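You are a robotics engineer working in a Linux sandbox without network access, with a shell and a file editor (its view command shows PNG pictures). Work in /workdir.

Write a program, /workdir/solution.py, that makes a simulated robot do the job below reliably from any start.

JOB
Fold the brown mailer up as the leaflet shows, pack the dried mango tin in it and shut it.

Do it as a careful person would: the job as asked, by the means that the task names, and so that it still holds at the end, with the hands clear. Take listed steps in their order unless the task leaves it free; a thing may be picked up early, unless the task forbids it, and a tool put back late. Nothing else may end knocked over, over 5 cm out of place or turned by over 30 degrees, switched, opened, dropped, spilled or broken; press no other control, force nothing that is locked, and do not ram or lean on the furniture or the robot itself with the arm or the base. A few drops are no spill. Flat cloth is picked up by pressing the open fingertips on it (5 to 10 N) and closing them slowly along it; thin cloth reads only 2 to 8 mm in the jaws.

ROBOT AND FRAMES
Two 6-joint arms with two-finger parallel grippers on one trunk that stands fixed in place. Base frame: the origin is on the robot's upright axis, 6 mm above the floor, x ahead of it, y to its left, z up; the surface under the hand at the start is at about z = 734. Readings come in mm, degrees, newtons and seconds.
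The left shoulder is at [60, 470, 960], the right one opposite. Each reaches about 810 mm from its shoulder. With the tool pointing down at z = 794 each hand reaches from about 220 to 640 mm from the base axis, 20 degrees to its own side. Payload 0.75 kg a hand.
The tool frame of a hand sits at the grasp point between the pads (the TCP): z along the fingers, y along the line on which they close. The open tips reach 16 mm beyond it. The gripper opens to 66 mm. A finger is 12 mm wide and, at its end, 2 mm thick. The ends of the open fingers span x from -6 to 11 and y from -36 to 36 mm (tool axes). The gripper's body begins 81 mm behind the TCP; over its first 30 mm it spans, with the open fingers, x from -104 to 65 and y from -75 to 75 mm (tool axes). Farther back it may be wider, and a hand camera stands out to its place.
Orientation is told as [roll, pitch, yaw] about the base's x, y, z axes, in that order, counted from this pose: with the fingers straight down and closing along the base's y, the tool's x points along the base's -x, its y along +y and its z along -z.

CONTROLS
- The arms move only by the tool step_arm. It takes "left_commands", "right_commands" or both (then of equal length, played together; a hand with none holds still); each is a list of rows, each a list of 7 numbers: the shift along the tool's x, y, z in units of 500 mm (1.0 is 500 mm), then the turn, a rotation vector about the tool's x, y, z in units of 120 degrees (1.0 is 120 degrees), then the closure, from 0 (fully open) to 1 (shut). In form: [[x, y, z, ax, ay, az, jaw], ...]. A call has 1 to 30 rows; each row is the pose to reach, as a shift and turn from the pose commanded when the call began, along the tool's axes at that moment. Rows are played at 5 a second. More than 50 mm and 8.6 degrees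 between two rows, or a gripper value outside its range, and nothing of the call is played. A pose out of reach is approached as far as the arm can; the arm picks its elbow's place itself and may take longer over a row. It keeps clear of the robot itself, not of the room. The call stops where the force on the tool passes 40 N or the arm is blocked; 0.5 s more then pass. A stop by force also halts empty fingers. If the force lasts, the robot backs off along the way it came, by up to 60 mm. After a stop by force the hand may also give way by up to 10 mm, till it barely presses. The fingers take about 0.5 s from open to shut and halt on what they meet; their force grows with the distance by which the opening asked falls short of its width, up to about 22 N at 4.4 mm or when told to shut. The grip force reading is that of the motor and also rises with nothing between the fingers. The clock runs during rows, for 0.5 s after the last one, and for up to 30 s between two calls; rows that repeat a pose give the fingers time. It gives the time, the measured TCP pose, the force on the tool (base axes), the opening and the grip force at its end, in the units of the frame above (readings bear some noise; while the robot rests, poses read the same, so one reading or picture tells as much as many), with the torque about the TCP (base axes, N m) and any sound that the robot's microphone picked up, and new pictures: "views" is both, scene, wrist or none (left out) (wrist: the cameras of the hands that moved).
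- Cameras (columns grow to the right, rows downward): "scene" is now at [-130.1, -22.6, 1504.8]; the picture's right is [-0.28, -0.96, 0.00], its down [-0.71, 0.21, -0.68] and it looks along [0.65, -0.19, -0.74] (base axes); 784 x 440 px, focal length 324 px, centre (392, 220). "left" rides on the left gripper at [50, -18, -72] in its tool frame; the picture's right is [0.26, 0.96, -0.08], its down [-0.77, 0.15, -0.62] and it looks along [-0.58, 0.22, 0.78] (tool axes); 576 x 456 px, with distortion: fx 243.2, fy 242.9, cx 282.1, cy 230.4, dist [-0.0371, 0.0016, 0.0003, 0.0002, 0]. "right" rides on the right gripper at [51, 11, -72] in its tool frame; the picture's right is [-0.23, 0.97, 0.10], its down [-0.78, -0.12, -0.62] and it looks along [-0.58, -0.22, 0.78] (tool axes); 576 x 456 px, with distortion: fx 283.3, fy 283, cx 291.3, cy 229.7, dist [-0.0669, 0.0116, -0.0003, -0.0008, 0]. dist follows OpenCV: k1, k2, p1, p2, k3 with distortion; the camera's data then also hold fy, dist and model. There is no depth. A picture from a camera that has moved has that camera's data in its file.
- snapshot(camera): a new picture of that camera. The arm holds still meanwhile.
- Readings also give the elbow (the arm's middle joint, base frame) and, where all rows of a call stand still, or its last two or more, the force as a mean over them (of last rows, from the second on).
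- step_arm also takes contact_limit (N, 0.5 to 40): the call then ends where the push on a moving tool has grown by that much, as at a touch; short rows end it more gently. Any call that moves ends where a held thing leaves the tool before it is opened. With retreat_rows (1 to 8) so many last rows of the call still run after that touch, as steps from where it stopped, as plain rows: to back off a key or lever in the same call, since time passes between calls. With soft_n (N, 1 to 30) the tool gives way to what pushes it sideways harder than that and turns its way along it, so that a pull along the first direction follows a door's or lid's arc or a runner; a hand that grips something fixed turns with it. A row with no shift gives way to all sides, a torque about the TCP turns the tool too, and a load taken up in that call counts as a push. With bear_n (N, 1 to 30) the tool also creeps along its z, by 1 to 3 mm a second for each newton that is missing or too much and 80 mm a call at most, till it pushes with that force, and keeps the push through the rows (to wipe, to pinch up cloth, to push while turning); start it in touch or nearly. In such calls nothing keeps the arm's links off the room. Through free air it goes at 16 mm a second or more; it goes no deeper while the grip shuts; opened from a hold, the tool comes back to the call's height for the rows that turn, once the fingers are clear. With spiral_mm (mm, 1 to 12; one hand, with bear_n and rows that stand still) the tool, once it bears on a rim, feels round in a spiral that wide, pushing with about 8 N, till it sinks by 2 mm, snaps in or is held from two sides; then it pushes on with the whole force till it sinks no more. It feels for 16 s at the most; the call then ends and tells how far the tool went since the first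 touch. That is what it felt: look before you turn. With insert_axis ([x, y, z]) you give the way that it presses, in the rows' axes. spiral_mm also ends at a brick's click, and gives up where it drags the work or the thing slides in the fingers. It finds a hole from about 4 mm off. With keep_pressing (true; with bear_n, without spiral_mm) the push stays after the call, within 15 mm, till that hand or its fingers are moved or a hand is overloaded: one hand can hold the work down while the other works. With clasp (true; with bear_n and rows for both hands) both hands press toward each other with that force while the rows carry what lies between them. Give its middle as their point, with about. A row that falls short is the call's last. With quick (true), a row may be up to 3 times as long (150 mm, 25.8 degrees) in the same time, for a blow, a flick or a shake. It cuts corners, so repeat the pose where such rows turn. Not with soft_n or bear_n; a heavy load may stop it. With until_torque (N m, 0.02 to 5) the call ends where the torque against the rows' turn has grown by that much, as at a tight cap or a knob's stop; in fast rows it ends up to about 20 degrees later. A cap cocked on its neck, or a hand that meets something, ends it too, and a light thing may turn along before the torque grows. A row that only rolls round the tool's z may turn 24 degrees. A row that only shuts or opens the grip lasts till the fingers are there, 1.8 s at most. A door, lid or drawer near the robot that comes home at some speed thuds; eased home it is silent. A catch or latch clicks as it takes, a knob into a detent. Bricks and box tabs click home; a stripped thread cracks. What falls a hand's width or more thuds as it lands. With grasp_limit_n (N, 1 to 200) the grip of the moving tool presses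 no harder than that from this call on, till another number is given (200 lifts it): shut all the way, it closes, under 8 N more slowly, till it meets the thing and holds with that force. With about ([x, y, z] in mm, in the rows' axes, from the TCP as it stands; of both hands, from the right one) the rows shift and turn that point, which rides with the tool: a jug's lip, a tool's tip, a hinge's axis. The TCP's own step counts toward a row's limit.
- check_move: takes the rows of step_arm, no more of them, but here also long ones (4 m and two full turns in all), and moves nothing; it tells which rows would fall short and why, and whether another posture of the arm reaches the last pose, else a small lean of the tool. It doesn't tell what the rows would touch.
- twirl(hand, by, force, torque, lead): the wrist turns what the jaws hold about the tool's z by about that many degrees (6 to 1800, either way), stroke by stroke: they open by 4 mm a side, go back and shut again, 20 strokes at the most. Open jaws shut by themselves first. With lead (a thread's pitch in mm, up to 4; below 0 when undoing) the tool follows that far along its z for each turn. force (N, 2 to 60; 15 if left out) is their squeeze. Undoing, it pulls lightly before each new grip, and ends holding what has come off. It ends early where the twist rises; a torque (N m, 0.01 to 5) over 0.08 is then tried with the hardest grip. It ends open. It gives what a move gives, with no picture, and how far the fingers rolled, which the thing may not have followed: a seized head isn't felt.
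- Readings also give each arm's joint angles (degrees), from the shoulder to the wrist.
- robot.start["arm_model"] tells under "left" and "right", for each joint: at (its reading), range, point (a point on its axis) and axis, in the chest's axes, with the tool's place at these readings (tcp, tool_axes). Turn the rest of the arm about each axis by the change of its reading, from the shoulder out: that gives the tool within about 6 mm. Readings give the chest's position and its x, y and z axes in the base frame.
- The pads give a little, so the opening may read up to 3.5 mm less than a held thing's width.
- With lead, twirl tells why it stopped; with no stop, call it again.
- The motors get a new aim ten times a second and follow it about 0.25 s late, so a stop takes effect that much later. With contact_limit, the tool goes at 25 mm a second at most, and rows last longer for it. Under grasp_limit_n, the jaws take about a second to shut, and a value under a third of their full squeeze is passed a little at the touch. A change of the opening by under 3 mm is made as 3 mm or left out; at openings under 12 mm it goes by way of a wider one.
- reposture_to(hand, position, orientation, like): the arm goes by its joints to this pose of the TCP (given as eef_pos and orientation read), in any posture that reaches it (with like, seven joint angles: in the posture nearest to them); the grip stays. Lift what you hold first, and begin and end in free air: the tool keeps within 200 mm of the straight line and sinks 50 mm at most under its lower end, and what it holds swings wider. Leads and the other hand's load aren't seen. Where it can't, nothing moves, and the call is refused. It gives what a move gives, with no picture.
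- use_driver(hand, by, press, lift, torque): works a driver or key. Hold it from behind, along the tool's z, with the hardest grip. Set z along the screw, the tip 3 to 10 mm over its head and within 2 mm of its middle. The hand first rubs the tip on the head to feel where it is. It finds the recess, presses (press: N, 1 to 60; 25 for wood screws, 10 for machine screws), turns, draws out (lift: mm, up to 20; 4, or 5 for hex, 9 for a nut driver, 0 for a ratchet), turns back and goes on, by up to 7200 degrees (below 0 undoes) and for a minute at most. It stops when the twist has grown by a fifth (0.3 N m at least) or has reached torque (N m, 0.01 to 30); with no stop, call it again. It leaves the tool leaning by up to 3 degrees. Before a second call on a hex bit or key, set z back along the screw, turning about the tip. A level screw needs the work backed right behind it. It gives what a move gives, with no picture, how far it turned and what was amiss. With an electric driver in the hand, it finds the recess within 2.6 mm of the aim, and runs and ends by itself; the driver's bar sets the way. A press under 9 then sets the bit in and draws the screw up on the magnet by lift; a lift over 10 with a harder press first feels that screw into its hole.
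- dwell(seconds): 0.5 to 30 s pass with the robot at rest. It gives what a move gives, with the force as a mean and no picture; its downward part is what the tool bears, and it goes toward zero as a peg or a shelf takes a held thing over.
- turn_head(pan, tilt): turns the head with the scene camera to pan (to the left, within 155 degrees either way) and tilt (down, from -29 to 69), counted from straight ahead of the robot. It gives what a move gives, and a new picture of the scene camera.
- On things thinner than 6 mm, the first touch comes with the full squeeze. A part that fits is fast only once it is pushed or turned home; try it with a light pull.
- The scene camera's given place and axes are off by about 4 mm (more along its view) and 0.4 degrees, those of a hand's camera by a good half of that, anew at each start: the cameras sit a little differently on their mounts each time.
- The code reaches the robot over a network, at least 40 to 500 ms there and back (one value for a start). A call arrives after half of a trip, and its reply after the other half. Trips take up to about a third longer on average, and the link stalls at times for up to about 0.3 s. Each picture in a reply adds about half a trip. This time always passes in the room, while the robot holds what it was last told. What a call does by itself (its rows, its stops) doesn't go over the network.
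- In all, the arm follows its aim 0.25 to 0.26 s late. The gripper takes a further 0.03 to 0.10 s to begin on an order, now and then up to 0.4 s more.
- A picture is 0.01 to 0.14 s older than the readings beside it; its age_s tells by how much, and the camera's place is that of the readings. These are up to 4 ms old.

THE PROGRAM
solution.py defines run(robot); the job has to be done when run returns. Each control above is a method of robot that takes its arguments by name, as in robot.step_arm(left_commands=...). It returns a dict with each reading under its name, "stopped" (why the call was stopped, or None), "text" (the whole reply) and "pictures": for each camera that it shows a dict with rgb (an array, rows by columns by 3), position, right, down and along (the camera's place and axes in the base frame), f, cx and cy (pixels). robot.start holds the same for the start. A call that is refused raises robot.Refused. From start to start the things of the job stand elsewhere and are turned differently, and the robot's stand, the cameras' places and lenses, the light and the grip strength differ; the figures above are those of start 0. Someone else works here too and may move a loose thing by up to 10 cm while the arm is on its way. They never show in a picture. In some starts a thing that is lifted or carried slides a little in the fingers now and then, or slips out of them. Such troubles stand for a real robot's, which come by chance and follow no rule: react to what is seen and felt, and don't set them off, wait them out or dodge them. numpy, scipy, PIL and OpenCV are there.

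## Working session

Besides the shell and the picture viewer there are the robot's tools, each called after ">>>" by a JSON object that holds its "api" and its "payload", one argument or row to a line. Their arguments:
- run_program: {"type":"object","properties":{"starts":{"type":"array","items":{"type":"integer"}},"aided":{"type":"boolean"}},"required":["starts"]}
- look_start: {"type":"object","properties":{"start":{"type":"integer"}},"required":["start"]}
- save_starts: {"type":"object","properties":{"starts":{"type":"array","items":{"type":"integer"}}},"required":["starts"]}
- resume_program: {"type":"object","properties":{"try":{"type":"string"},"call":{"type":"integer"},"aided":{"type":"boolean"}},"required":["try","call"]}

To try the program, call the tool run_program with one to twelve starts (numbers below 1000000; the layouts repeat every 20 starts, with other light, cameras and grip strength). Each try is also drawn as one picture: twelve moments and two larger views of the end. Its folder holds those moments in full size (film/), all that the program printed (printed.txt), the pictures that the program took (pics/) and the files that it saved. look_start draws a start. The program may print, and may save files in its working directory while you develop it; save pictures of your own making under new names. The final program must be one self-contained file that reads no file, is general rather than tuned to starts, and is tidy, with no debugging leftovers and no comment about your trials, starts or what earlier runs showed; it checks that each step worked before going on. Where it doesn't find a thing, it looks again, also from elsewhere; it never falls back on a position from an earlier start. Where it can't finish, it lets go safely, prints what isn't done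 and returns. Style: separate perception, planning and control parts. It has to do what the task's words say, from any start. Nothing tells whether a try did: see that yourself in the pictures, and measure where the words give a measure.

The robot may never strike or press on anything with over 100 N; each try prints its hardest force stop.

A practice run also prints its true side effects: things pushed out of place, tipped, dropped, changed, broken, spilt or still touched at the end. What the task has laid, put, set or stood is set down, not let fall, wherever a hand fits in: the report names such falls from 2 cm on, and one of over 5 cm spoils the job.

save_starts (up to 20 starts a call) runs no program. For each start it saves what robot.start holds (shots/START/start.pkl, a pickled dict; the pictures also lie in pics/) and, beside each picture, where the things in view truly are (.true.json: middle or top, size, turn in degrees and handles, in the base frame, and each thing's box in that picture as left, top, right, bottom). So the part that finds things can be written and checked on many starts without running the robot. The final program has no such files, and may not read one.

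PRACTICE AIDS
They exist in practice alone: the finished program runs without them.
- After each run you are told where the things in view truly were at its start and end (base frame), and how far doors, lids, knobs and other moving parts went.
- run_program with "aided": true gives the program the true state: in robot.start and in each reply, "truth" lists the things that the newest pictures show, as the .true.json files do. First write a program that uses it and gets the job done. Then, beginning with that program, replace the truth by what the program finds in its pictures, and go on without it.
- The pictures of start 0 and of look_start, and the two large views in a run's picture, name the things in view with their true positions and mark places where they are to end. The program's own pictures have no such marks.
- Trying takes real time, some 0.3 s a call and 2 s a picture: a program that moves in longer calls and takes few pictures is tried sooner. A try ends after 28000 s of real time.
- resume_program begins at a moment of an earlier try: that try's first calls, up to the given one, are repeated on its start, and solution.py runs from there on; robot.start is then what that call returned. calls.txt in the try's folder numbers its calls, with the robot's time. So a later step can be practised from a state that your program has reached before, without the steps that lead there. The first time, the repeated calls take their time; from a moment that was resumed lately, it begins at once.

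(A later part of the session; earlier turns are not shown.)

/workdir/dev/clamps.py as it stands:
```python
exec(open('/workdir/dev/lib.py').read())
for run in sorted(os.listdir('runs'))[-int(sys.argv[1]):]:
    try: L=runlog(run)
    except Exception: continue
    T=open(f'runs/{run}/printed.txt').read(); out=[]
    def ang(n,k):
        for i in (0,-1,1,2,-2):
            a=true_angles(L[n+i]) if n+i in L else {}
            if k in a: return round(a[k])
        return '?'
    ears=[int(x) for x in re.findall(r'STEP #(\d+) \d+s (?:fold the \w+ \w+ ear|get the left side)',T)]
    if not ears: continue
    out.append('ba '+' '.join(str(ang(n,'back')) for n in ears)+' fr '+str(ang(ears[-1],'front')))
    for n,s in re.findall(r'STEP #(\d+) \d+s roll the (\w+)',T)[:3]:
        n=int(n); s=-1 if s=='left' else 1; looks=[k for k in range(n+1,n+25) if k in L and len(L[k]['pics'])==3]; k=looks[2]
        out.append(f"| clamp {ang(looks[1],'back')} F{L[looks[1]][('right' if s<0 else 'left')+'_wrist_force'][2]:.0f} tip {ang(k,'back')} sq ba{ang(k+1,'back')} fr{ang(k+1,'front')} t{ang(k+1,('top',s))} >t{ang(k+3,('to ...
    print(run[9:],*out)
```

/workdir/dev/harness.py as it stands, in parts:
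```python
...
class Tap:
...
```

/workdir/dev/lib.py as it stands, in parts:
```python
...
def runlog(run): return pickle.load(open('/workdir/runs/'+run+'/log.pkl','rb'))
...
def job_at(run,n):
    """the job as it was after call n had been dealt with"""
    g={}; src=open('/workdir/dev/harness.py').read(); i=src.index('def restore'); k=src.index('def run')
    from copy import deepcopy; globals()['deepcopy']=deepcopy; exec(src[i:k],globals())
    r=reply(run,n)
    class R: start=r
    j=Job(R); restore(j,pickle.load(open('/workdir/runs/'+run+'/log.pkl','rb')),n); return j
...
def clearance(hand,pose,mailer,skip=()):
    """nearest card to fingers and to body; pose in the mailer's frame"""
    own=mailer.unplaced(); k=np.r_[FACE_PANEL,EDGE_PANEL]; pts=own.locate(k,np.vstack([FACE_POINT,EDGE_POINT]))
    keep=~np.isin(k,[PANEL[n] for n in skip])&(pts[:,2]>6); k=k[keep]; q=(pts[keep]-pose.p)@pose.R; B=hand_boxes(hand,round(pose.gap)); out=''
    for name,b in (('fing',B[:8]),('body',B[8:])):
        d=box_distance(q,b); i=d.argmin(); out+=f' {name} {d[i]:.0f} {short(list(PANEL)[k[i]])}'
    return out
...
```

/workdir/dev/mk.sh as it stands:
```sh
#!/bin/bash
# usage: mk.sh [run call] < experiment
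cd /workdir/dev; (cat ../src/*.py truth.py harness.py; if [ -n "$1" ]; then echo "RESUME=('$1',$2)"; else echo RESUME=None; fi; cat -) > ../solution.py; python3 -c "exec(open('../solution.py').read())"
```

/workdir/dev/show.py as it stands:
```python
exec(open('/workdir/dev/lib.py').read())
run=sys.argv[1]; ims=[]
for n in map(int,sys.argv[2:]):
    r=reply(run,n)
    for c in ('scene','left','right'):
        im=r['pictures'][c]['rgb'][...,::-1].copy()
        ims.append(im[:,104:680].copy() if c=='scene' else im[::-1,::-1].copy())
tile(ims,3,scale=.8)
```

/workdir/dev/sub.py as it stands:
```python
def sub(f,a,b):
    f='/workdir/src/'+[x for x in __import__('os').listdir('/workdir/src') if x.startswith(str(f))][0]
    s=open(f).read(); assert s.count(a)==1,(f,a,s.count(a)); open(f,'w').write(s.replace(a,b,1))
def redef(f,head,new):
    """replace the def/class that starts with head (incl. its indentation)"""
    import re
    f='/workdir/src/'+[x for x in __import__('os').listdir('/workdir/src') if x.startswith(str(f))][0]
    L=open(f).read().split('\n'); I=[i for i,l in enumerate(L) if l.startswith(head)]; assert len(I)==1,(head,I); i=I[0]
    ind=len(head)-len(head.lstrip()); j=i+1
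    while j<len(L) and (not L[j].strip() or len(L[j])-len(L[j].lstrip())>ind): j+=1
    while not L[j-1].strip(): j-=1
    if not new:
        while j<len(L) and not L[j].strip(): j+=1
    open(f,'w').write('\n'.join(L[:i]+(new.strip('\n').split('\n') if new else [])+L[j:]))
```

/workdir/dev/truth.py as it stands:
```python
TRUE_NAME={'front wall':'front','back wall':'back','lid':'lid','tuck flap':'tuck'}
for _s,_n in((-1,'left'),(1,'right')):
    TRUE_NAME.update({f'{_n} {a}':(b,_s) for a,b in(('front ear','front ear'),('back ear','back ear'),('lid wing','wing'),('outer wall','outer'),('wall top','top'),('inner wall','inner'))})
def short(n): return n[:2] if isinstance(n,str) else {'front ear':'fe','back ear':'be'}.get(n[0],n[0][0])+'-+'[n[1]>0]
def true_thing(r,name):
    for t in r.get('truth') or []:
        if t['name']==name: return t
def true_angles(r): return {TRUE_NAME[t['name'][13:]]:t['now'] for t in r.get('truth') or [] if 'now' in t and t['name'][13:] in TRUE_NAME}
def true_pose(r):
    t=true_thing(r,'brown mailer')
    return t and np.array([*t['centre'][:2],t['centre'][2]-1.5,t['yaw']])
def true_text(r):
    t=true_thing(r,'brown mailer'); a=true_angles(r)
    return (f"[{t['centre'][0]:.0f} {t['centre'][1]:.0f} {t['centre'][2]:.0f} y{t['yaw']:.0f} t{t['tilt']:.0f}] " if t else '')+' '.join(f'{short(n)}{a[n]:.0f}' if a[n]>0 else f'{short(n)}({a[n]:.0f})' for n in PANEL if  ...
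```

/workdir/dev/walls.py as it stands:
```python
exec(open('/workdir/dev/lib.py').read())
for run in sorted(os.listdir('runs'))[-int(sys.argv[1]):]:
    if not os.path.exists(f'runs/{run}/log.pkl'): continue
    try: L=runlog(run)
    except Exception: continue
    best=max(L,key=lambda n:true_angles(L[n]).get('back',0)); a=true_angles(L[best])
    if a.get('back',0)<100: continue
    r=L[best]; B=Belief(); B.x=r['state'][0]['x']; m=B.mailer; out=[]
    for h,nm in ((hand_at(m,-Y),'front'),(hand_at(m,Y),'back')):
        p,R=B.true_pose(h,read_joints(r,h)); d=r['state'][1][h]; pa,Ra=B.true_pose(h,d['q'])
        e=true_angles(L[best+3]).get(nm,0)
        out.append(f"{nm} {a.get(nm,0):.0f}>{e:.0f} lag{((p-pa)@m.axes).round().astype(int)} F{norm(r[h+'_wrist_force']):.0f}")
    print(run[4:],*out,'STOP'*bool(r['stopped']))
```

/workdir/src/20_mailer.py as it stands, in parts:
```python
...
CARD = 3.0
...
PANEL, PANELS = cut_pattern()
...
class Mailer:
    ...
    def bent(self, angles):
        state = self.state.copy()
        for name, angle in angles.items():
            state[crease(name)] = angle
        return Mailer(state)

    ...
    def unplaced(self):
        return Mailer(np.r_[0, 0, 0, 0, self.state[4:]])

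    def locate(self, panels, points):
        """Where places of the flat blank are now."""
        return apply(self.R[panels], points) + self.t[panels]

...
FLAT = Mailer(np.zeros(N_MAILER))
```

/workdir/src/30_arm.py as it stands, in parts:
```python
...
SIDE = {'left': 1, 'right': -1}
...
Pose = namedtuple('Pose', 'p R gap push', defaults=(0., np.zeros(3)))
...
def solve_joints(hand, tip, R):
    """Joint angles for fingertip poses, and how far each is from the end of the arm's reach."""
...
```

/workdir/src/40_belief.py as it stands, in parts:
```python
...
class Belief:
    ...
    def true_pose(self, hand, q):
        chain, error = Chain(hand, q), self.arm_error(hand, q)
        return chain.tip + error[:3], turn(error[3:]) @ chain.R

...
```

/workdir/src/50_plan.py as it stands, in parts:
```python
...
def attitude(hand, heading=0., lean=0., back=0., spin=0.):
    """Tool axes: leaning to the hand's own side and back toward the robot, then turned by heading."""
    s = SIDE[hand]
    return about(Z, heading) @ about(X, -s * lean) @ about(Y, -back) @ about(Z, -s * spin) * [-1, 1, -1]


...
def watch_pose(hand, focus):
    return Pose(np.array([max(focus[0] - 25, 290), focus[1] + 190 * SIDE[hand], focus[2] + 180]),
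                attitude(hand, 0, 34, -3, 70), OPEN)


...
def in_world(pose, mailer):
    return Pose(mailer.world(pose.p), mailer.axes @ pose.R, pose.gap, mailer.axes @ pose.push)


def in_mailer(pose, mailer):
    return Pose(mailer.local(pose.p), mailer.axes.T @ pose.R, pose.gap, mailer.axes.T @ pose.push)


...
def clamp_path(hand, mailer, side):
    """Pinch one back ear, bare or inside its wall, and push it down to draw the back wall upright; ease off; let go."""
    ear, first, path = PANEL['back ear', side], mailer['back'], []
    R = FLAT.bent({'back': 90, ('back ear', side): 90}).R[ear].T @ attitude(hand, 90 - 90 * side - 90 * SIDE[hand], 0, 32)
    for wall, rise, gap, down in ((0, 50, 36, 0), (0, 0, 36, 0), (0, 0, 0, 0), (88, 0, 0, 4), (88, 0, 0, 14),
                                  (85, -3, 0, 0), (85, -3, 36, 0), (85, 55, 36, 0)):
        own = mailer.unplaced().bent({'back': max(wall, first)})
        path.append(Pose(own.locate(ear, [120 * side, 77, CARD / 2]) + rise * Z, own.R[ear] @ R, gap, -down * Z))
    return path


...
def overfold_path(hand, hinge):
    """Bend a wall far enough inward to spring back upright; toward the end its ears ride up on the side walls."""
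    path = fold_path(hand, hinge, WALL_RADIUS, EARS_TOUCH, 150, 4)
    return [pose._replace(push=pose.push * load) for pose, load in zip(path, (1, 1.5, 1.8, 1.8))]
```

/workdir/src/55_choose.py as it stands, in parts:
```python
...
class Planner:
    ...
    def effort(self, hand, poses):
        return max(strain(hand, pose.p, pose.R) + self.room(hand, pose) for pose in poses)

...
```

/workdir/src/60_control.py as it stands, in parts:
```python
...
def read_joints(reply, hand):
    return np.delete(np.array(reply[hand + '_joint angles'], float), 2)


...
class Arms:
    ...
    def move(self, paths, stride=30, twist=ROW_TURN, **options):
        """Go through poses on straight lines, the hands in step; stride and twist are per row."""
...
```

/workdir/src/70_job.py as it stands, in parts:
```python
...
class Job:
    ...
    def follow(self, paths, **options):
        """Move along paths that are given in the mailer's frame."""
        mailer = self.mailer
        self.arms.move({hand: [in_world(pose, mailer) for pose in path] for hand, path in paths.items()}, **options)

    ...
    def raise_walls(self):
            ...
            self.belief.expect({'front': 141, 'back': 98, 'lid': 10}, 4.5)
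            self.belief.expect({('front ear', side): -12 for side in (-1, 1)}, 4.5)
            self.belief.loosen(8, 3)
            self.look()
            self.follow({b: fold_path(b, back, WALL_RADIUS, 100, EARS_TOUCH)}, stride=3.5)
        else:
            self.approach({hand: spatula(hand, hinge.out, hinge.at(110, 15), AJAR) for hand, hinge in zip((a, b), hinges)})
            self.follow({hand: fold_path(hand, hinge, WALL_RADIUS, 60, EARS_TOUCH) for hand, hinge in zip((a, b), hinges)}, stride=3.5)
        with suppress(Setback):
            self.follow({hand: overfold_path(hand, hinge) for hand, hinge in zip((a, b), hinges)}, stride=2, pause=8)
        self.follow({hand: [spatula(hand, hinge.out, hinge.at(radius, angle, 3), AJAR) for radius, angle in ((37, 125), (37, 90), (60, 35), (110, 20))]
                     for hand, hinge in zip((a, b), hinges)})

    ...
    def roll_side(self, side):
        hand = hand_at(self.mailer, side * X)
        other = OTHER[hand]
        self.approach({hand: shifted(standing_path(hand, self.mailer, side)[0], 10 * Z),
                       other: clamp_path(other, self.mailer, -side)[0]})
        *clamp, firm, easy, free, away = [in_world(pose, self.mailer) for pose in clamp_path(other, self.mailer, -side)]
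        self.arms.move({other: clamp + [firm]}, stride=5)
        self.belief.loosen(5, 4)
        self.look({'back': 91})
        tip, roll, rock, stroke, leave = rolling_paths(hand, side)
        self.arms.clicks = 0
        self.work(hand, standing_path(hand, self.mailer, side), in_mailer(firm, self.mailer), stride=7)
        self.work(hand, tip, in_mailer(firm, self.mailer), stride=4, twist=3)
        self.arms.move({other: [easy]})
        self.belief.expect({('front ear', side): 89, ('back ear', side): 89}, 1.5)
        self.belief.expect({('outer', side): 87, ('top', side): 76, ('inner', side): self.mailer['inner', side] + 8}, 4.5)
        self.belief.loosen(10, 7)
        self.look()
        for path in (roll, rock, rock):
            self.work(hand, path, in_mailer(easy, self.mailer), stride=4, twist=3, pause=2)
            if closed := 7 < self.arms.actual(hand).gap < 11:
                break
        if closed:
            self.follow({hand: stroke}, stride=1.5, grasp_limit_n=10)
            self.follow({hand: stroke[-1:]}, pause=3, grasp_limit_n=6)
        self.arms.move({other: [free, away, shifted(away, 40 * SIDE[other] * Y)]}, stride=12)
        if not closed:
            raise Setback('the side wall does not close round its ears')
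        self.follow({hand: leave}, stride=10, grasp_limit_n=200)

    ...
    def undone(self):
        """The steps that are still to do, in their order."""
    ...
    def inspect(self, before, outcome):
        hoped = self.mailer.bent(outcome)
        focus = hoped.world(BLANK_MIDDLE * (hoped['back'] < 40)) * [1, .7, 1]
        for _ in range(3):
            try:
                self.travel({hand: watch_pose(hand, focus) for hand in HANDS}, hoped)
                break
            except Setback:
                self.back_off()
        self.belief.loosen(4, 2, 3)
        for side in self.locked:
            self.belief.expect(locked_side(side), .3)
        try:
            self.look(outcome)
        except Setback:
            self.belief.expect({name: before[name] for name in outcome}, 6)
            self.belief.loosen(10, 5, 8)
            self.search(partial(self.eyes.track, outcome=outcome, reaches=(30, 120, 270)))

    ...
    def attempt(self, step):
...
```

```bash
cd /workdir && python3 dev/clamps.py 24; python3 dev/walls.py 24
```

```text
130 ba 71 70 68 68 67 fr 86 | clamp 86 F14 tip 84 sq ba84 fr86 t71 >t80 | clamp 88 F15 tip 88 sq ba88 fr90 t72 >t80
131 ba 77 76 73 73 72 fr 87 | clamp 92 F12 tip 89 sq ba88 fr89 t75 >t81 | clamp 89 F16 tip 89 sq ba89 fr90 t71 >t81
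132 ba 74 74 68 68 67 fr 79 | clamp 92 F16 tip 90 sq ba89 fr86 t76 >t81 | clamp 89 F18 tip 89 sq ba89 fr90 t71 >t81
133 ba 78 78 73 73 72 fr 80 | clamp 92 F13 tip 90 sq ba88 fr88 t75 >t80 | clamp 89 F19 tip 89 sq ba89 fr90 t71 >t81
134 ba 76 76 70 70 70 fr 80 | clamp 88 F13 tip 85 sq ba84 fr87 t73 >t81 | clamp 88 F14 tip 88 sq ba88 fr90 t72 >t81
135 ba 76 76 73 72 73 fr 80 | clamp 91 F16 tip 90 sq ba88 fr87 t74 >t81 | clamp 89 F18 tip 89 sq ba89 fr89 t72 >t80
136 ba 79 78 74 74 73 fr 88 | clamp 92 F15 tip 89 sq ba89 fr87 t72 >t81 | clamp 89 F16 tip 89 sq ba89 fr90 t98 >t80
138 ba 74 74 71 71 70 fr 89 | clamp 92 F13 tip 89 sq ba88 fr89 t71 >t80 | clamp 89 F18 tip 89 sq ba89 fr89 t71 >t81
139 ba 78 77 72 72 72 fr 80 | clamp 92 F12 tip 89 sq ba88 fr87 t74 >t82 | clamp 89 F19 tip 89 sq ba89 fr90 t71 >t81
140 ba 77 77 72 72 72 fr 80 | clamp 92 F16 tip 88 sq ba88 fr88 t71 >t80 | clamp 89 F17 tip 89 sq ba89 fr90 t89 >t81
141 ba 77 76 71 71 72 fr 80 | clamp 91 F13 tip 89 sq ba88 fr87 t74 >t80 | clamp 89 F18 tip 88 sq ba88 fr90 t74 >t81
142 ba 70 70 66 66 63 fr 75 | clamp 82 F16 tip 82 sq ba82 fr83 t70 >t71 | clamp 83 F17 tip 80 sq ba81 fr83 t63 >t63 | clamp 83 F17 tip 81 sq ba82 fr83 t64 >t65
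143 ba 78 77 72 72 72 fr 88 | clamp 92 F14 tip 89 sq ba88 fr88 t75 >t81 | clamp 89 F16 tip 89 sq ba89 fr89 t71 >t80
144 ba 79 78 74 74 72 fr 80 | clamp 92 F14 tip 89 sq ba89 fr87 t73 >t81 | clamp 89 F17 tip 89 sq ba89 fr89 t71 >t81
145 ba 79 73 72 72 fr 80 | clamp 92 F14 tip 89 sq ba88 fr87 t75 >t80 | clamp 90 F17 tip 90 sq ba90 fr90 t70 >t83
146 ba 76 75 70 70 70 fr 86 | clamp 89 F12 tip 87 sq ba86 fr86 t71 >t82 | clamp 88 F15 tip 88 sq ba88 fr90 t95 >t81
147 ba 76 76 70 70 68 fr 88 | clamp 91 F13 tip 88 sq ba88 fr88 t72 >t81 | clamp 89 F16 tip 89 sq ba89 fr90 t71 >t81
148 ba 75 75 70 69 70 fr 81 | clamp 92 F14 tip 89 sq ba89 fr88 t70 >t80 | clamp 89 F17 tip 89 sq ba89 fr89 t70 >t82
149 ba 76 75 71 71 71 fr 79 | clamp 92 F16 tip 89 sq ba89 fr87 t71 >t81 | clamp 89 F15 tip 89 sq ba89 fr90 t72 >t81
157 ba 70 70 68 68 68 fr 79 | clamp 92 F16 tip 90 sq ba89 fr87 t71 >t81 | clamp 90 F18 tip 90 sq ba90 fr89 t70 >t81
start130 front 146>86 lag[0 0 0] F5 back 139>74 lag[0 0 0] F9 STOP
start131 front 151>89 lag[-1  3  4] F20 back 147>80 lag[-8 -8  4] F25 
start132 front 147>86 lag[-2  5  6] F16 back 143>76 lag[-5 -2  6] F18 
start133 front 150>88 lag[5 1 4] F18 back 147>80 lag[-11  -8   4] F27 
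start134 front 149>88 lag[7 0 4] F18 back 144>78 lag[1 2 0] F26 
start135 front 149>88 lag[4 0 4] F16 back 147>80 lag[-9 -8  5] F26 
start136 front 150>88 lag[1 2 4] F22 back 149>82 lag[-9 -7  3] F28 
start138 front 151>89 lag[0 3 3] F21 back 145>78 lag[1 0 1] F29 
start139 front 148>87 lag[3 3 4] F17 back 146>79 lag[-4 -4  4] F24 
start140 front 150>88 lag[1 0 2] F20 back 147>79 lag[-6 -6  4] F25 
start141 front 150>87 lag[3 1 1] F27 back 144>78 lag[-1 -2  5] F22 
start142 front 142>83 lag[0 0 0] F8 back 139>73 lag[0 0 0] F5 STOP
start143 front 150>88 lag[-1  1  2] F22 back 146>80 lag[-7 -7  5] F22 
start144 front 149>88 lag[5 1 3] F17 back 147>80 lag[-11  -8   4] F27 
start145 front 149>87 lag[-1  0  2] F23 back 147>80 lag[-5 -6  5] F24 
start146 front 149>86 lag[ 4 -2 -2] F27 back 144>77 lag[-4  1  5] F22 
start147 front 152>89 lag[3 1 3] F22 back 144>78 lag[-4 -4  3] F25 
start148 front 150>88 lag[3 6 4] F22 back 144>77 lag[-5 -2  5] F21 
start149 front 148>86 lag[-3  6  5] F17 back 144>78 lag[-2 -2  7] F22 
start157 front 149>86 lag[-3 -3 -1] F29 back 142>75 lag[-6  7 -1] F26 
```

```bash
cd /workdir && python3 dev/show.py 118_start142 171 173
```

```text
(no output)
```

View /tmp/m.png

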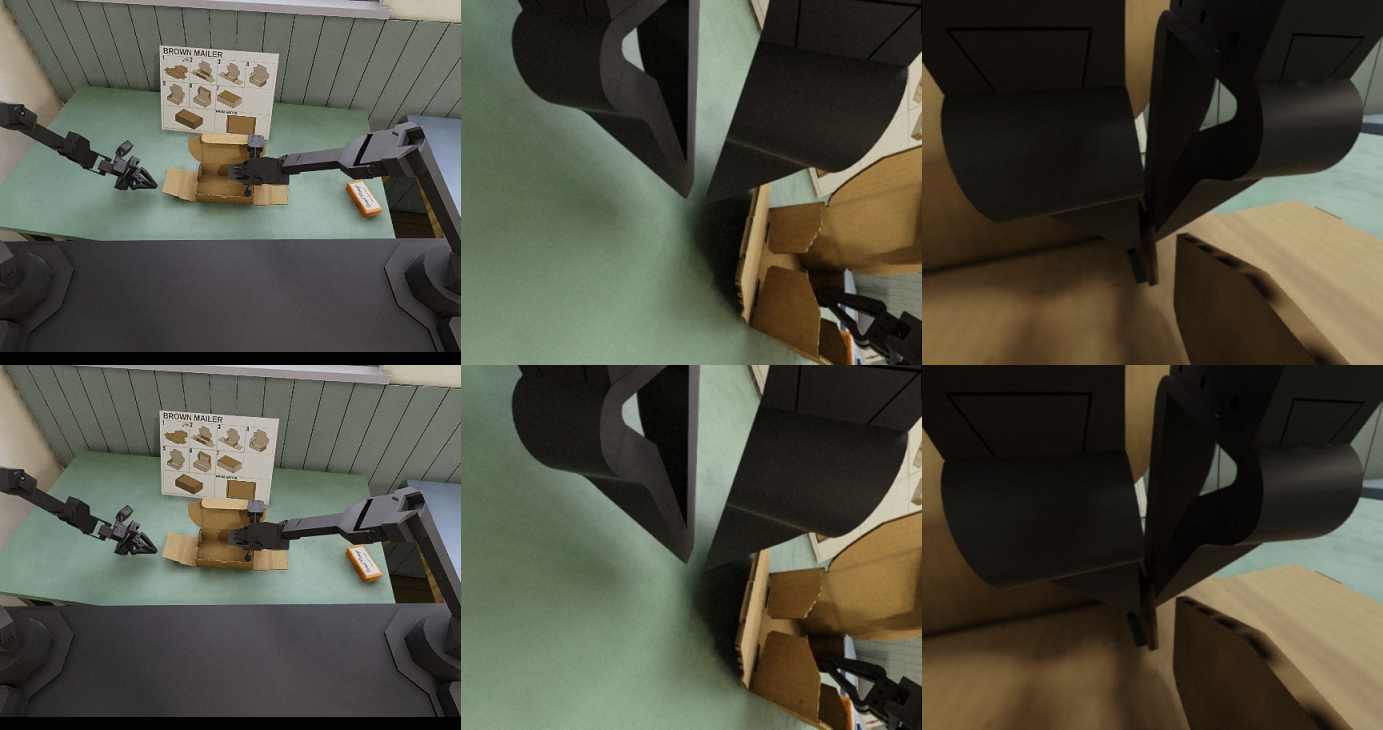

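```bash
cd /workdir && grep -n "def clearance" -A16 dev/lib.py; cat > dev/t22.py <<'E'
exec(open('/workdir/dev/lib.py').read())
j=job_at('118_start142',171); m=j.mailer
print(m.state[:4], m['lid'], m['tuck'], m['back'])
L=runlog('118_start142')
for n in (168,169,170,172):
    p=Pose(*j.belief.true_pose('right',read_joints(L[n],'right')),2); a=true_angles(L[n])
    mm=m.bent({'back':a['back'],'lid':a['lid']})
    pm=in_mailer(p,m)
    print(n,pm.p.round(),pm.R[:,2].round(2),clearance('right',pm,mm,['tuck','lid',('wing',1),('front ear',1),'front']))
hand,side='right',1
for back in (32,36,40,45):
  for v in (77,82):
   for u in (120,):
    ear=PANEL['back ear',side]
    R = FLAT.bent({'back': 90, ('back ear', side): 90}).R[ear].T @ attitude(hand, 90 - 90 * side - 90 * SIDE[hand], 0, back)
    own=m.unplaced().bent({'back':90,'lid':-8})
    p=Pose(own.locate(ear, [u * side, v, CARD / 2]), own.R[ear] @ R, 2)
    w=in_world(p,m)
    print(back,v,p.p.round(),clearance(hand,p,m.bent({'back':90,'lid':-8}),['tuck','lid',('wing',1),('front ear',1),'front']),solve_joints(hand,w.p,w.R)[0].round(),round(j.plan.effort(hand,[w])))
E
python3 dev/t22.py
```

```text
36:def clearance(hand,pose,mailer,skip=()):
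37-    """nearest card to fingers and to body; pose in the mailer's frame"""
38-    own=mailer.unplaced(); k=np.r_[FACE_PANEL,EDGE_PANEL]; pts=own.locate(k,np.vstack([FACE_POINT,EDGE_POINT]))
39-    keep=~np.isin(k,[PANEL[n] for n in skip])&(pts[:,2]>6); k=k[keep]; q=(pts[keep]-pose.p)@pose.R; B=hand_boxes(hand,round(pose.gap)); out=''
40-    for name,b in (('fing',B[:8]),('body',B[8:])):
41-        d=box_distance(q,b); i=d.argmin(); out+=f' {name} {d[i]:.0f} {short(list(PANEL)[k[i]])}'
42-    return out
43-def topdown(j,r,states=(),step=2.):
44-    v=View('scene',r,j.belief); h=j.belief.x[2]; xs,ys=np.arange(900,100,-step),np.arange(600,-600,-step)
45-    P=grid(xs,ys,[h]).reshape(len(xs),len(ys),3); im=np.clip(sample(np.float32(v.rgb),v.project(P))[...,::-1]*230/v.white,0,255).astype('u1').copy()
46-    S=j.belief.site; im[abs(S.inland(P))<1.5]=(0,0,255); im[abs(S.from_leaflet(P,h)-1)<1.2]=(255,0,255)
47-    for k,st in enumerate(states):
48-        for p in st.locate(EDGE_PANEL,EDGE_POINT): cv2.circle(im,(int((600-p[1])/step),int((900-p[0])/step)),1,[(255,0,0),(0,140,0),(0,200,255)][k%3],-1)
49-    return im
[405.19  11.05 734.48 -93.67] -9.100323087861625 70.0704185391797 83.23699675775471
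168 [85. 39. 30.] [ 0.01  0.11 -0.99]  fing -1 be+ body 56 be+
169 [86. 28. 21.] [ 0.01  0.49 -0.87]  fing 0 be+ body 57 be+
170 [86. 27. 18.] [ 0.01  0.49 -0.87]  fing 0 be+ body 57 be+
172 [86. 27. 18.] [ 0.01  0.49 -0.87]  fing 0 be+ body 57 be+
32 77 [87. 24. 22.]  fing 1 be+ body 61 be+ [ 58.  43.  88. -44.  43.  95.] 0
32 82 [87. 24. 27.]  fing 1 be+ body 65 be+ [ 58.  42.  88. -44.  43.  94.] 0
36 77 [87. 24. 22.]  fing 1 be+ body 62 be+ [ 59.  43.  89. -51.  43. 102.] 0
36 82 [87. 24. 27.]  fing 1 be+ body 65 be+ [ 59.  43.  89. -51.  43. 101.] 0
40 77 [87. 24. 22.]  fing 1 be+ body 62 be+ [ 61.  44.  91. -58.  44. 109.] 0
40 82 [87. 24. 27.]  fing 1 be+ body 65 be+ [ 61.  43.  91. -58.  44. 109.] 0
45 77 [87. 24. 22.]  fing 1 be+ body 62 be+ [ 62.  45.  92. -66.  45. 118.] 0
45 82 [87. 24. 27.]  fing 1 be+ body 64 be+ [ 62.  44.  92. -66.  46. 117.] 0
```

```bash
cd /workdir && grep -n "def hand_boxes" -B3 -A22 src/30_arm.py; cat > dev/t22.py <<'E'
exec(open('/workdir/dev/lib.py').read())
j=job_at('118_start142',171); m=j.mailer
L=runlog('118_start142')
def cl(hand,p,m):
    return ' |'.join(clearance(hand,p,m,[n for n in PANEL if n not in only]) for only in (['tuck'],[('wing',1),'lid'],[('front ear',1)]))
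for n in (168,169,170,172):
    p=Pose(*j.belief.true_pose('right',read_joints(L[n],'right')),2); a=true_angles(L[n])
    mm=m.bent({'back':a['back'],'lid':a['lid']})
    pm=in_mailer(p,m)
    print(n,pm.p.round(),pm.R[:,2].round(2),cl('right',pm,mm))
hand,side='right',1
for back in (32,36,40):
  for u,v in ((120,77),(120,82),(114,82),(114,77)):
    ear=PANEL['back ear',side]
    R = FLAT.bent({'back': 90, ('back ear', side): 90}).R[ear].T @ attitude(hand, 90 - 90 * side - 90 * SIDE[hand], 0, back)
    own=m.unplaced().bent({'back':90,'lid':-8})
    p=Pose(own.locate(ear, [u * side, v, CARD / 2]), own.R[ear] @ R, 2)
    w=in_world(p,m)
    print(back,u,v,p.p.round(),cl(hand,p,m.bent({'back':90,'lid':-8})),solve_joints(hand,w.p,w.R)[0].round(),round(j.plan.effort(hand,[w])))
E
python3 dev/t22.py; grep -n "ear" src/20_mailer.py
```

```text
54-
55-
56-@lru_cache(maxsize=512)
57:def hand_boxes(hand, gap):
58-    """Boxes round a hand, as low and high corners from its fingertips: fingers first, camera last."""
59-    slices = [(-8, 8, 9, -16, 0), (-15, 12, 16, -32, -16), (-22, 18, 22, -50, -32), (-30, 26, 25, -96, -50)]
60-    boxes = [[(x0, min(s * gap / 2, s * (gap / 2 + thick)), z0), (x1, max(s * gap / 2, s * (gap / 2 + thick)), z1)]
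61-             for x0, x1, thick, z0, z1 in slices for s in (-1, 1)]
62-    eye = -15 * SIDE[hand]
63-    boxes += [[(-26, -76, -128), (24, 76, -94)], [(-44, -22, -165), (22, 22, -96)],
64-              [(-32, -32, -250), (30, 32, -160)], [(-108, -23, -158), (-44, 23, -102)],
65-              [(24, eye - 20, -118), (66, eye + 20, -82)]]
66-    return np.array(boxes, float)
67-
68-
69-@lru_cache(maxsize=512)
70-def hand_points(hand, gap):
71-    """Points on the outside of a hand, from its fingertips: 32 on the fingers, then the body."""
72-    rings = [(-5, 5, 2, 0), (-13, 10, 11, -22), (-21, 17, 22, -47), (-30, 26, 25, -73)]
73-    fingers = [(x, s * (gap / 2 + y), z)
74-               for x0, x1, thick, z in rings for s in (-1, 1) for x in (x0, x1) for y in (0, thick)]
75-    body = [grid(*(np.linspace(a, b, int((b - a) / 30) + 2) for a, b in zip(*box)))
76-            for box in hand_boxes(hand, gap)[8:]]
77-    return np.vstack([fingers] + body)
78-
79-
168 [85. 39. 30.] [ 0.01  0.11 -0.99]  fing 75 tu body -10 tu | fing 27 li body 8 li | fing 32 fe+ body 50 fe+
169 [86. 28. 21.] [ 0.01  0.49 -0.87]  fing 84 tu body 0 tu | fing 33 li body 22 li | fing 4 fe+ body 11 fe+
170 [86. 27. 18.] [ 0.01  0.49 -0.87]  fing 86 tu body 2 tu | fing 32 li body 22 w+ | fing 2 fe+ body 9 fe+
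172 [86. 27. 18.] [ 0.01  0.49 -0.87]  fing 86 tu body 2 tu | fing 31 li body 22 w+ | fing 2 fe+ body 9 fe+
32 120 77 [87. 24. 22.]  fing 73 tu body -8 tu | fing 30 li body 10 li | fing -0 fe+ body 11 fe+ [ 58.  43.  88. -44.  43.  95.] 0
32 120 82 [87. 24. 27.]  fing 68 tu body -10 tu | fing 29 li body 13 li | fing 3 fe+ body 15 fe+ [ 58.  42.  88. -44.  43.  94.] 0
32 114 82 [87. 30. 27.]  fing 65 tu body -10 tu | fing 23 li body 9 li | fing 7 fe+ body 12 fe+ [ 57.  43.  87. -44.  43.  93.] 0
32 114 77 [87. 30. 22.]  fing 70 tu body -10 tu | fing 25 li body 5 li | fing 4 fe+ body 8 fe+ [ 57.  43.  87. -44.  43.  94.] 0
36 120 77 [87. 24. 22.]  fing 78 tu body -3 tu | fing 31 li body 21 li | fing -3 fe+ body 7 fe+ [ 59.  43.  89. -51.  43. 102.] 0
36 120 82 [87. 24. 27.]  fing 73 tu body -6 tu | fing 30 li body 22 li | fing 0 fe+ body 11 fe+ [ 59.  43.  89. -51.  43. 101.] 0
36 114 82 [87. 30. 27.]  fing 70 tu body -8 tu | fing 24 li body 17 li | fing 4 fe+ body 8 fe+ [ 59.  43.  89. -51.  43. 101.] 0
36 114 77 [87. 30. 22.]  fing 75 tu body -7 tu | fing 26 li body 15 li | fing 1 fe+ body 4 fe+ [ 59.  44.  89. -51.  43. 101.] 0
40 120 77 [87. 24. 22.]  fing 83 tu body 3 tu | fing 33 li body 31 li | fing -3 fe+ body 4 fe+ [ 61.  44.  91. -58.  44. 109.] 0
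40 120 82 [87. 24. 27.]  fing 79 tu body -0 tu | fing 32 li body 32 li | fing -2 fe+ body 8 fe+ [ 61.  43.  91. -58.  44. 109.] 0
40 114 82 [87. 30. 27.]  fing 76 tu body -3 tu | fing 26 li body 27 li | fing 0 fe+ body 4 fe+ [ 60.  44.  90. -58.  44. 108.] 0
40 114 77 [87. 30. 22.]  fing 80 tu body -2 tu | fing 27 li body 25 li | fing -3 fe+ body 0 fe+ [ 60.  44.  90. -58.  43. 108.] 0
21:    ear = [(87.4, 59.6), (135.5, 59.6), (139.5, 64), (139.5, 93), (113, 106.5), (87.4, 108.5)]
31:        rows += [(('front ear', s), 'front', 87.4, s * X, mirrored(ear, s, -1)),
32:                 (('back ear', s), 'back', 87.4, s * X, mirrored(ear, s)),
```

```bash
cd /workdir && sed -n 1,54p src/30_arm.py; cat > dev/t22.py <<'E'
exec(open('/workdir/dev/lib.py').read())
j=job_at('118_start142',171); m=j.mailer
L=runlog('118_start142')
def cl(hand,p,m):
    return ' |'.join(clearance(hand,p,m,[n for n in PANEL if n not in only]) for only in (['tuck'],[('wing',1),'lid'],[('front ear',1)],['front']))
hand,side='right',1
w=watch_pose(hand,m.origin); print(solve_joints(hand,w.p,w.R)[0].round())
for back,spin in ((32,0),(20,180),(24,180),(28,180)):
  for u,v in ((120,77),(120,80)):
   for wall,rise in ((90,0),(66,0),(66,50)):
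    ear=PANEL['back ear',side]
    R = FLAT.bent({'back': 90, ('back ear', side): 90}).R[ear].T @ attitude(hand, 90 - 90 * side - 90 * SIDE[hand], 0, back,spin)
    own=m.unplaced().bent({'back':wall,'lid':-8})
    p=Pose(own.locate(ear, [u * side, v, CARD / 2])+rise*Z, own.R[ear] @ R, 2)
    w=in_world(p,m)
    print(back,u,v,wall,p.p.round(),cl(hand,p,m.bent({'back':wall,'lid':-8})),solve_joints(hand,w.p,w.R)[0].round(),round(j.plan.effort(hand,[w])))
E
python3 dev/t22.py
```

```text
# ======================================================================================
# Model of the arms
# ======================================================================================
HANDS = ('left', 'right')
OTHER = {'left': 'right', 'right': 'left'}
SIDE = {'left': 1, 'right': -1}
SHOULDER = {hand: np.array([60.1, 470 * SIDE[hand], 959.9]) for hand in HANDS}
UPPER_ARM, FOREARM, HAND_LENGTH = np.array([60., 0, 300]), 300., 199.7
JOINT_LOW, JOINT_HIGH = np.array([-175, -104, 2, -175, -105, -175]), np.array([175, 70, 178, 175, 126, 175])
TIP = np.array([3.4, 0, 16.5])
OPEN = 66.
DECK_EDGE = 181.
DECK = np.array([[[-300, -600, 772], [DECK_EDGE, 600, 836]]])

Pose = namedtuple('Pose', 'p R gap push', defaults=(0., np.zeros(3)))
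Pose.__doc__ = 'A hand: the point between its fingertips, its axes, its opening, the force it exerts.'


class Chain:
    """The links of one arm at the joint angles q."""

    def __init__(self, hand, q):
        s = -SIDE[hand]
        steps = turn([s * q[0] * Z, q[1] * Y, q[2] * Y, s * q[3] * Z, q[4] * Y, s * q[5] * Z])
        frames = [steps[0]]
        for step in steps[1:]:
            frames.append(frames[-1] @ step)
        self.upper, self.fore, self.R = frames[1], frames[2], frames[5]
        self.elbow = SHOULDER[hand] + self.upper @ UPPER_ARM
        self.wrist = self.elbow + self.fore[:, 2] * FOREARM
        self.tcp = self.wrist + self.R[:, 2] * HAND_LENGTH
        self.tip = self.tcp + self.R @ TIP
        self.axes = apply(np.array(frames), [s * Z, Y, Y, s * Z, Y, s * Z])
        joints = np.array([SHOULDER[hand]] * 2 + [self.elbow] + [self.wrist] * 3)
        self.levers = np.cross(self.axes, self.tip - joints)


def solve_joints(hand, tip, R):
    """Joint angles for fingertip poses, and how far each is from the end of the arm's reach."""
    s, upper, crank = -SIDE[hand], norm(UPPER_ARM), atan2(UPPER_ARM[0], UPPER_ARM[2])
    wrist = tip - R @ (TIP + Z * HAND_LENGTH) - SHOULDER[hand]
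    span = norm(wrist, axis=-1)
    waist, slope = atan2(wrist[..., 1], wrist[..., 0]), acos(wrist[..., 2] / span)
    near = acos((upper ** 2 + span ** 2 - FOREARM ** 2) / (2 * upper * span))
    far = acos((FOREARM ** 2 + span ** 2 - upper ** 2) / (2 * FOREARM * span))
    W = np.swapaxes(about(Z, waist) @ about(Y, slope + far), -1, -2) @ R
    q = [s * waist, slope - near - crank, near + far + crank, s * atan2(W[..., 1, 2], W[..., 0, 2]),
         acos(W[..., 2, 2]), s * atan2(W[..., 2, 1], -W[..., 2, 0])]
    return np.stack(q, -1), upper + FOREARM - span


def flipped_wrist(q):
    return wrap(q * [1, 1, 1, 1, -1, 1] + [0, 0, 0, 180, 0, 180])

[ 27.  11. 109.  40.  54. -66.]
32 120 77 90 [87. 24. 22.]  fing 73 tu body -8 tu | fing 30 li body 10 li | fing -0 fe+ body 11 fe+ | fing 30 fr body 7 fr [ 58.  43.  88. -44.  43.  95.] 0
32 120 77 66 [87. 35. 33.]  fing 73 tu body -8 tu | fing 30 li body 10 li | fing 30 fe+ body 51 fe+ | fing 70 fr body 54 fr [49. 47. 70. -8. 59. 58.] 0
32 120 77 66 [87. 35. 83.]  fing 55 tu body 18 tu | fing 48 li body 57 li | fing 54 fe+ body 101 fe+ | fing 94 fr body 102 fr [49. 43. 68. -8. 65. 57.] 0
32 120 80 90 [87. 24. 25.]  fing 70 tu body -10 tu | fing 29 li body 11 li | fing 2 fe+ body 14 fe+ | fing 31 fr body 9 fr [ 58.  43.  88. -44.  43.  94.] 0
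32 120 80 66 [87. 36. 36.]  fing 70 tu body -10 tu | fing 29 li body 11 li | fing 32 fe+ body 54 fe+ | fing 72 fr body 57 fr [49. 47. 70. -8. 59. 57.] 0
32 120 80 66 [87. 36. 86.]  fing 53 tu body 21 tu | fing 48 li body 60 li | fing 57 fe+ body 104 fe+ | fing 96 fr body 105 fr [49. 43. 68. -7. 66. 56.] 0
20 120 77 90 [87. 24. 22.]  fing 63 tu body 20 tu | fing 26 li body 8 w+ | fing 4 fe+ body 44 fe+ | fing 40 fr body 40 fr [  54.   44.   83.  -24.   46. -105.] 0
20 120 77 66 [87. 35. 33.]  fing 63 tu body 20 tu | fing 26 li body 8 w+ | fing 31 fe+ body 85 fe+ | fing 78 fr body 86 fr [  46.   52.   60.    3.   71. -130.] 0
20 120 77 66 [87. 35. 83.]  fing 40 tu body 13 tu | fing 47 w+ body 35 li | fing 55 fe+ body 133 fe+ | fing 94 fr body 136 fr [  46.   48.   58.    3.   77. -130.] 0
20 120 80 90 [87. 24. 25.]  fing 60 tu body 18 tu | fing 27 li body 9 li | fing 5 fe+ body 47 fe+ | fing 41 fr body 43 fr [  54.   43.   83.  -24.   46. -105.] 0
20 120 80 66 [87. 36. 36.]  fing 60 tu body 18 tu | fing 27 li body 9 li | fing 34 fe+ body 88 fe+ | fing 80 fr body 89 fr [  45.   52.   60.    3.   71. -131.] 0
20 120 80 66 [87. 36. 86.]  fing 38 tu body 12 tu | fing 47 li body 35 li | fing 58 fe+ body 136 fe+ | fing 96 fr body 139 fr [  45.   48.   57.    3.   78. -130.] 0
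24 120 77 90 [87. 24. 22.]  fing 67 tu body 24 tu | fing 29 li body 15 w+ | fing 1 fe+ body 38 fe+ | fing 36 fr body 35 fr [ 56.  43.  85. -31.  44. -98.] 0
24 120 77 66 [87. 35. 33.]  fing 67 tu body 24 tu | fing 29 li body 15 w+ | fing 30 fe+ body 80 fe+ | fing 74 fr body 79 fr [  47.   50.   64.   -0.   66. -128.] 0
24 120 77 66 [87. 35. 83.]  fing 46 tu body 16 tu | fing 47 w+ body 42 li | fing 55 fe+ body 129 fe+ | fing 94 fr body 129 fr [  47.   46.   62.   -0.   73. -128.] 0
24 120 80 90 [87. 24. 25.]  fing 64 tu body 21 tu | fing 29 li body 16 w+ | fing 3 fe+ body 41 fe+ | fing 37 fr body 38 fr [ 56.  43.  85. -31.  44. -98.] 0
24 120 80 66 [87. 36. 36.]  fing 64 tu body 21 tu | fing 29 li body 16 w+ | fing 32 fe+ body 83 fe+ | fing 76 fr body 82 fr [  47.   50.   64.   -0.   67. -128.] 0
24 120 80 66 [87. 36. 86.]  fing 45 tu body 16 tu | fing 48 li body 43 li | fing 58 fe+ body 132 fe+ | fing 96 fr body 132 fr [  47.   46.   62.   -0.   73. -128.] 0
28 120 77 90 [87. 24. 22.]  fing 71 tu body 28 tu | fing 31 li body 23 li | fing -1 fe+ body 33 fe+ | fing 31 fr body 30 fr [ 57.  43.  87. -38.  43. -91.] 0
28 120 77 66 [87. 35. 33.]  fing 71 tu body 28 tu | fing 31 li body 23 li | fing 29 fe+ body 75 fe+ | fing 70 fr body 72 fr [  48.   48.   68.   -4.   62. -125.] 0
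28 120 77 66 [87. 35. 83.]  fing 52 tu body 21 tu | fing 48 w+ body 49 li | fing 54 fe+ body 124 fe+ | fing 92 fr body 122 fr [  48.   44.   66.   -4.   68. -126.] 0
28 120 80 90 [87. 24. 25.]  fing 69 tu body 26 tu | fing 31 li body 23 w+ | fing 0 fe+ body 36 fe+ | fing 32 fr body 33 fr [ 57.  43.  87. -37.  43. -91.] 0
28 120 80 66 [87. 36. 36.]  fing 69 tu body 26 tu | fing 31 li body 23 w+ | fing 31 fe+ body 78 fe+ | fing 72 fr body 75 fr [  48.   48.   68.   -4.   62. -125.] 0
28 120 80 66 [87. 36. 86.]  fing 51 tu body 20 tu | fing 48 li body 50 li | fing 57 fe+ body 127 fe+ | fing 95 fr body 125 fr [  48.   44.   66.   -4.   69. -126.] 0
```

```bash
cd /workdir && python3 - <<'E'
exec(open('/workdir/dev/sub.py').read())
sub(50,"attitude(hand, 90 - 90 * side - 90 * SIDE[hand], 0, 32)","attitude(hand, 90 - 90 * side - 90 * SIDE[hand], 0, 22, 180)")
sub(50,"[120 * side, 77, CARD / 2]","[120 * side, 79, CARD / 2]")
sub(70,"""        self.arms.move({other: clamp + [firm]}, stride=5)
""","""        self.arms.move({other: clamp[:3]}, stride=8, pause=2)
        self.arms.move({other: clamp[3:] + [firm]}, stride=5)
""")
sub(70,"""        with suppress(Setback):
            self.follow({hand: overfold_path(hand, hinge) for hand, hinge in zip((a, b), hinges)}, stride=2, pause=8)
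""","""        for _ in range(3):
            with suppress(Setback):
                self.follow({hand: overfold_path(hand, hinge) for hand, hinge in zip((a, b), hinges)}, stride=2, pause=8)
                break
""")
E
grep -n "STEP" runs/117_start142/printed.txt | head -30; grep -n "STEP" runs/116_start130/printed.txt | head -12
```

```text
1:STEP #3 6s put the tin aside
4:STEP #15 42s lay the blank straight
8:STEP #23 65s lay the blank straight
12:STEP #32 86s get the lid off the table
17:STEP #43 118s crease the tuck
21:STEP #52 147s raise the front and back walls
27:STEP #66 195s raise the front and back walls
33:STEP #80 274s raise the front and back walls
40:STEP #100 371s turn the tray to face the robot
44:STEP #108 410s fold the right front ear in
48:STEP #119 446s fold the right back ear in
52:STEP #130 484s fold the left front ear in
56:STEP #141 522s fold the left back ear in
60:STEP #152 560s get the left side off the table
64:STEP #164 594s roll the left side over
70:STEP #179 649s roll the left side over
76:STEP #194 712s roll the left side over
82:STEP #209 770s roll the left side over
83:STEP #209 770s make room to roll the left side over
92:STEP #231 853s roll the left side over
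99:STEP #249 917s roll the left side over
100:STEP #249 917s make room to roll the left side over
109:STEP #271 1002s roll the left side over
115:STEP #286 1064s roll the left side over
116:STEP #286 1064s make room to roll the left side over
126:STEP END ['roll the left side over', 'press the left side home', 'get the right side off the table', 'roll the right side over', 'press the right side home', 'fold the left wing', 'fold the right wing', 'pack the tin', 'shut the lid']
1:STEP #3 6s put the tin aside
4:STEP #18 43s lay the blank straight
8:STEP #26 65s get the lid off the table
15:STEP #45 116s crease the tuck
19:STEP #54 144s raise the front and back walls
26:STEP #74 212s turn the tray to face the robot
30:STEP #82 251s fold the right front ear in
34:STEP #93 288s fold the right back ear in
38:STEP #104 326s fold the left front ear in
42:STEP #115 364s fold the left back ear in
43:STEP #115 364s make room to fold the left back ear in
50:STEP #133 416s get the left side off the table
```

```bash
cd /workdir && dev/mk.sh 117_start142 164 <<'E'
def main(j):
    Tap.verbose=1
    for _ in range(5):
        j.attempt(next(j.undone()))
E
```

```text
(no output)
```

>>> {"api": "resume_program", "payload": {
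  "try": "117_start142",
  "call": 164,
  "aided": true
}}

```text
start 142: the program ran to its end; ended at 793 s after 56 calls; force stops 0; side effects: none; picture: runs/119_start142/film.png
truly, at the start (base frame, mm): brown mailer middle [327.0, 132.0, 737.0], turned -92.0 degrees; dried mango tin middle [304.0, -140.0, 752.0], turned 36.0 degrees; brown mailer inside top [331.0, 131.0, 738.0], turned -92.0 degrees; brown mailer right inner wall middle [320.0, -45.0, 737.0], turned to 0.0 degrees (shut 90.0, open 0.0); brown mailer right wall top middle [321.0, -16.0, 737.0], turned to 0.0 degrees (shut 90.0, open 0.0); brown mailer right outer wall middle [322.0, 14.0, 737.0], turned to -0.0 degrees (shut 90.0, open 0.0); brown mailer left outer wall middle [331.0, 249.0, 737.0], turned to -0.0 degrees (shut 90.0, open 0.0); brown mailer left wall top middle [332.0, 279.0, 737.0], turned to 0.0 degrees (shut 90.0, open 0.0); brown mailer left back ear middle [412.0, 241.0, 737.0], turned to 0.0 degrees (shut 90.0, open 0.0); brown mailer right back ear middle [404.0, 16.0, 737.0], turned to 0.0 degrees (shut 90.0, open 0.0); brown mailer left inner wall middle [333.0, 308.0, 737.0], turned to 0.0 degrees (shut 90.0, open 0.0); brown mailer right front ear middle [241.0, 22.0, 737.0], turned to -0.0 degrees (shut 90.0, open 0.0); brown mailer left front ear middle [249.0, 247.0, 737.0], turned to -0.0 degrees (shut 90.0, open 0.0); brown mailer back wall middle [410.0, 129.0, 737.0], turned to -0.0 degrees (shut 90.0, open 0.0); brown mailer front wall middle [244.0, 135.0, 737.0], turned to 0.0 degrees (shut 90.0, open 0.0); brown mailer left lid wing middle [496.0, 224.0, 737.0], turned to 0.0 degrees (shut 90.0, open 0.0)
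truly, at the end (base frame, mm): brown mailer middle [422.0, 2.0, 737.0], turned -90.0 degrees; dried mango tin middle [352.0, -424.0, 752.0], turned 14.0 degrees; brown mailer inside top [426.0, 2.0, 738.0], turned -90.0 degrees; brown mailer right lid wing middle [489.0, -96.0, 845.0], turned to 0.3 degrees (shut 90.0, open 0.0); brown mailer left lid wing middle [489.0, 101.0, 845.0], turned to -1.4 degrees (shut 90.0, open 0.0); brown mailer right wall top middle [422.0, -86.0, 789.0], turned to 92.7 degrees (shut 90.0, open 0.0); brown mailer left wall top middle [421.0, 90.0, 790.0], turned to 90.9 degrees (shut 90.0, open 0.0); brown mailer right outer wall middle [422.0, -89.0, 763.0], turned to 89.5 degrees (shut 90.0, open 0.0); brown mailer right front ear middle [390.0, -86.0, 762.0], turned to 89.5 degrees (shut 90.0, open 0.0); brown mailer left outer wall middle [421.0, 93.0, 763.0], turned to 89.5 degrees (shut 90.0, open 0.0); brown mailer right inner wall middle [422.0, -82.0, 763.0], turned to 86.5 degrees (shut 90.0, open 0.0); brown mailer left front ear middle [389.0, 90.0, 762.0], turned to 89.5 degrees (shut 90.0, open 0.0); brown mailer left inner wall middle [421.0, 86.0, 763.0], turned to 88.3 degrees (shut 90.0, open 0.0); brown mailer right back ear middle [454.0, -85.0, 762.0], turned to 89.5 degrees (shut 90.0, open 0.0); brown mailer left back ear middle [453.0, 90.0, 762.0], turned to 89.5 degrees (shut 90.0, open 0.0); brown mailer tuck flap middle [480.0, 3.0, 912.0], turned to 62.0 degrees (shut 90.0, open 0.0)
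truly, parts that move: brown mailer right inner wall turns from 90 (shut) to 0 (open) degrees: 0 at the start, 0 to 109.4 on the way, 86.5 at the end; brown mailer right wall top turns from 90 (shut) to 0 (open) degrees: 0 at the start, 0 to 94.1 on the way, 92.7 at the end; brown mailer right outer wall turns from 90 (shut) to 0 (open) degrees: -0 at the start, -0 to 90.5 on the way, 89.5 at the end; brown mailer left outer wall turns from 90 (shut) to 0 (open) degrees: -0 at the start, -0 to 90.5 on the way, 89.5 at the end; brown mailer left wall top turns from 90 (shut) to 0 (open) degrees: 0 at the start, 0 to 94 on the way, 90.9 at the end; brown mailer left back ear turns from 90 (shut) to 0 (open) degrees: 0 at the start, 0 to 90 on the way, 89.5 at the end; brown mailer right back ear turns from 90 (shut) to 0 (open) degrees: 0 at the start, 0 to 96.3 on the way, 89.5 at the end; brown mailer left inner wall turns from 90 (shut) to 0 (open) degrees: 0 at the start, 0 to 109.1 on the way, 88.3 at the end
```

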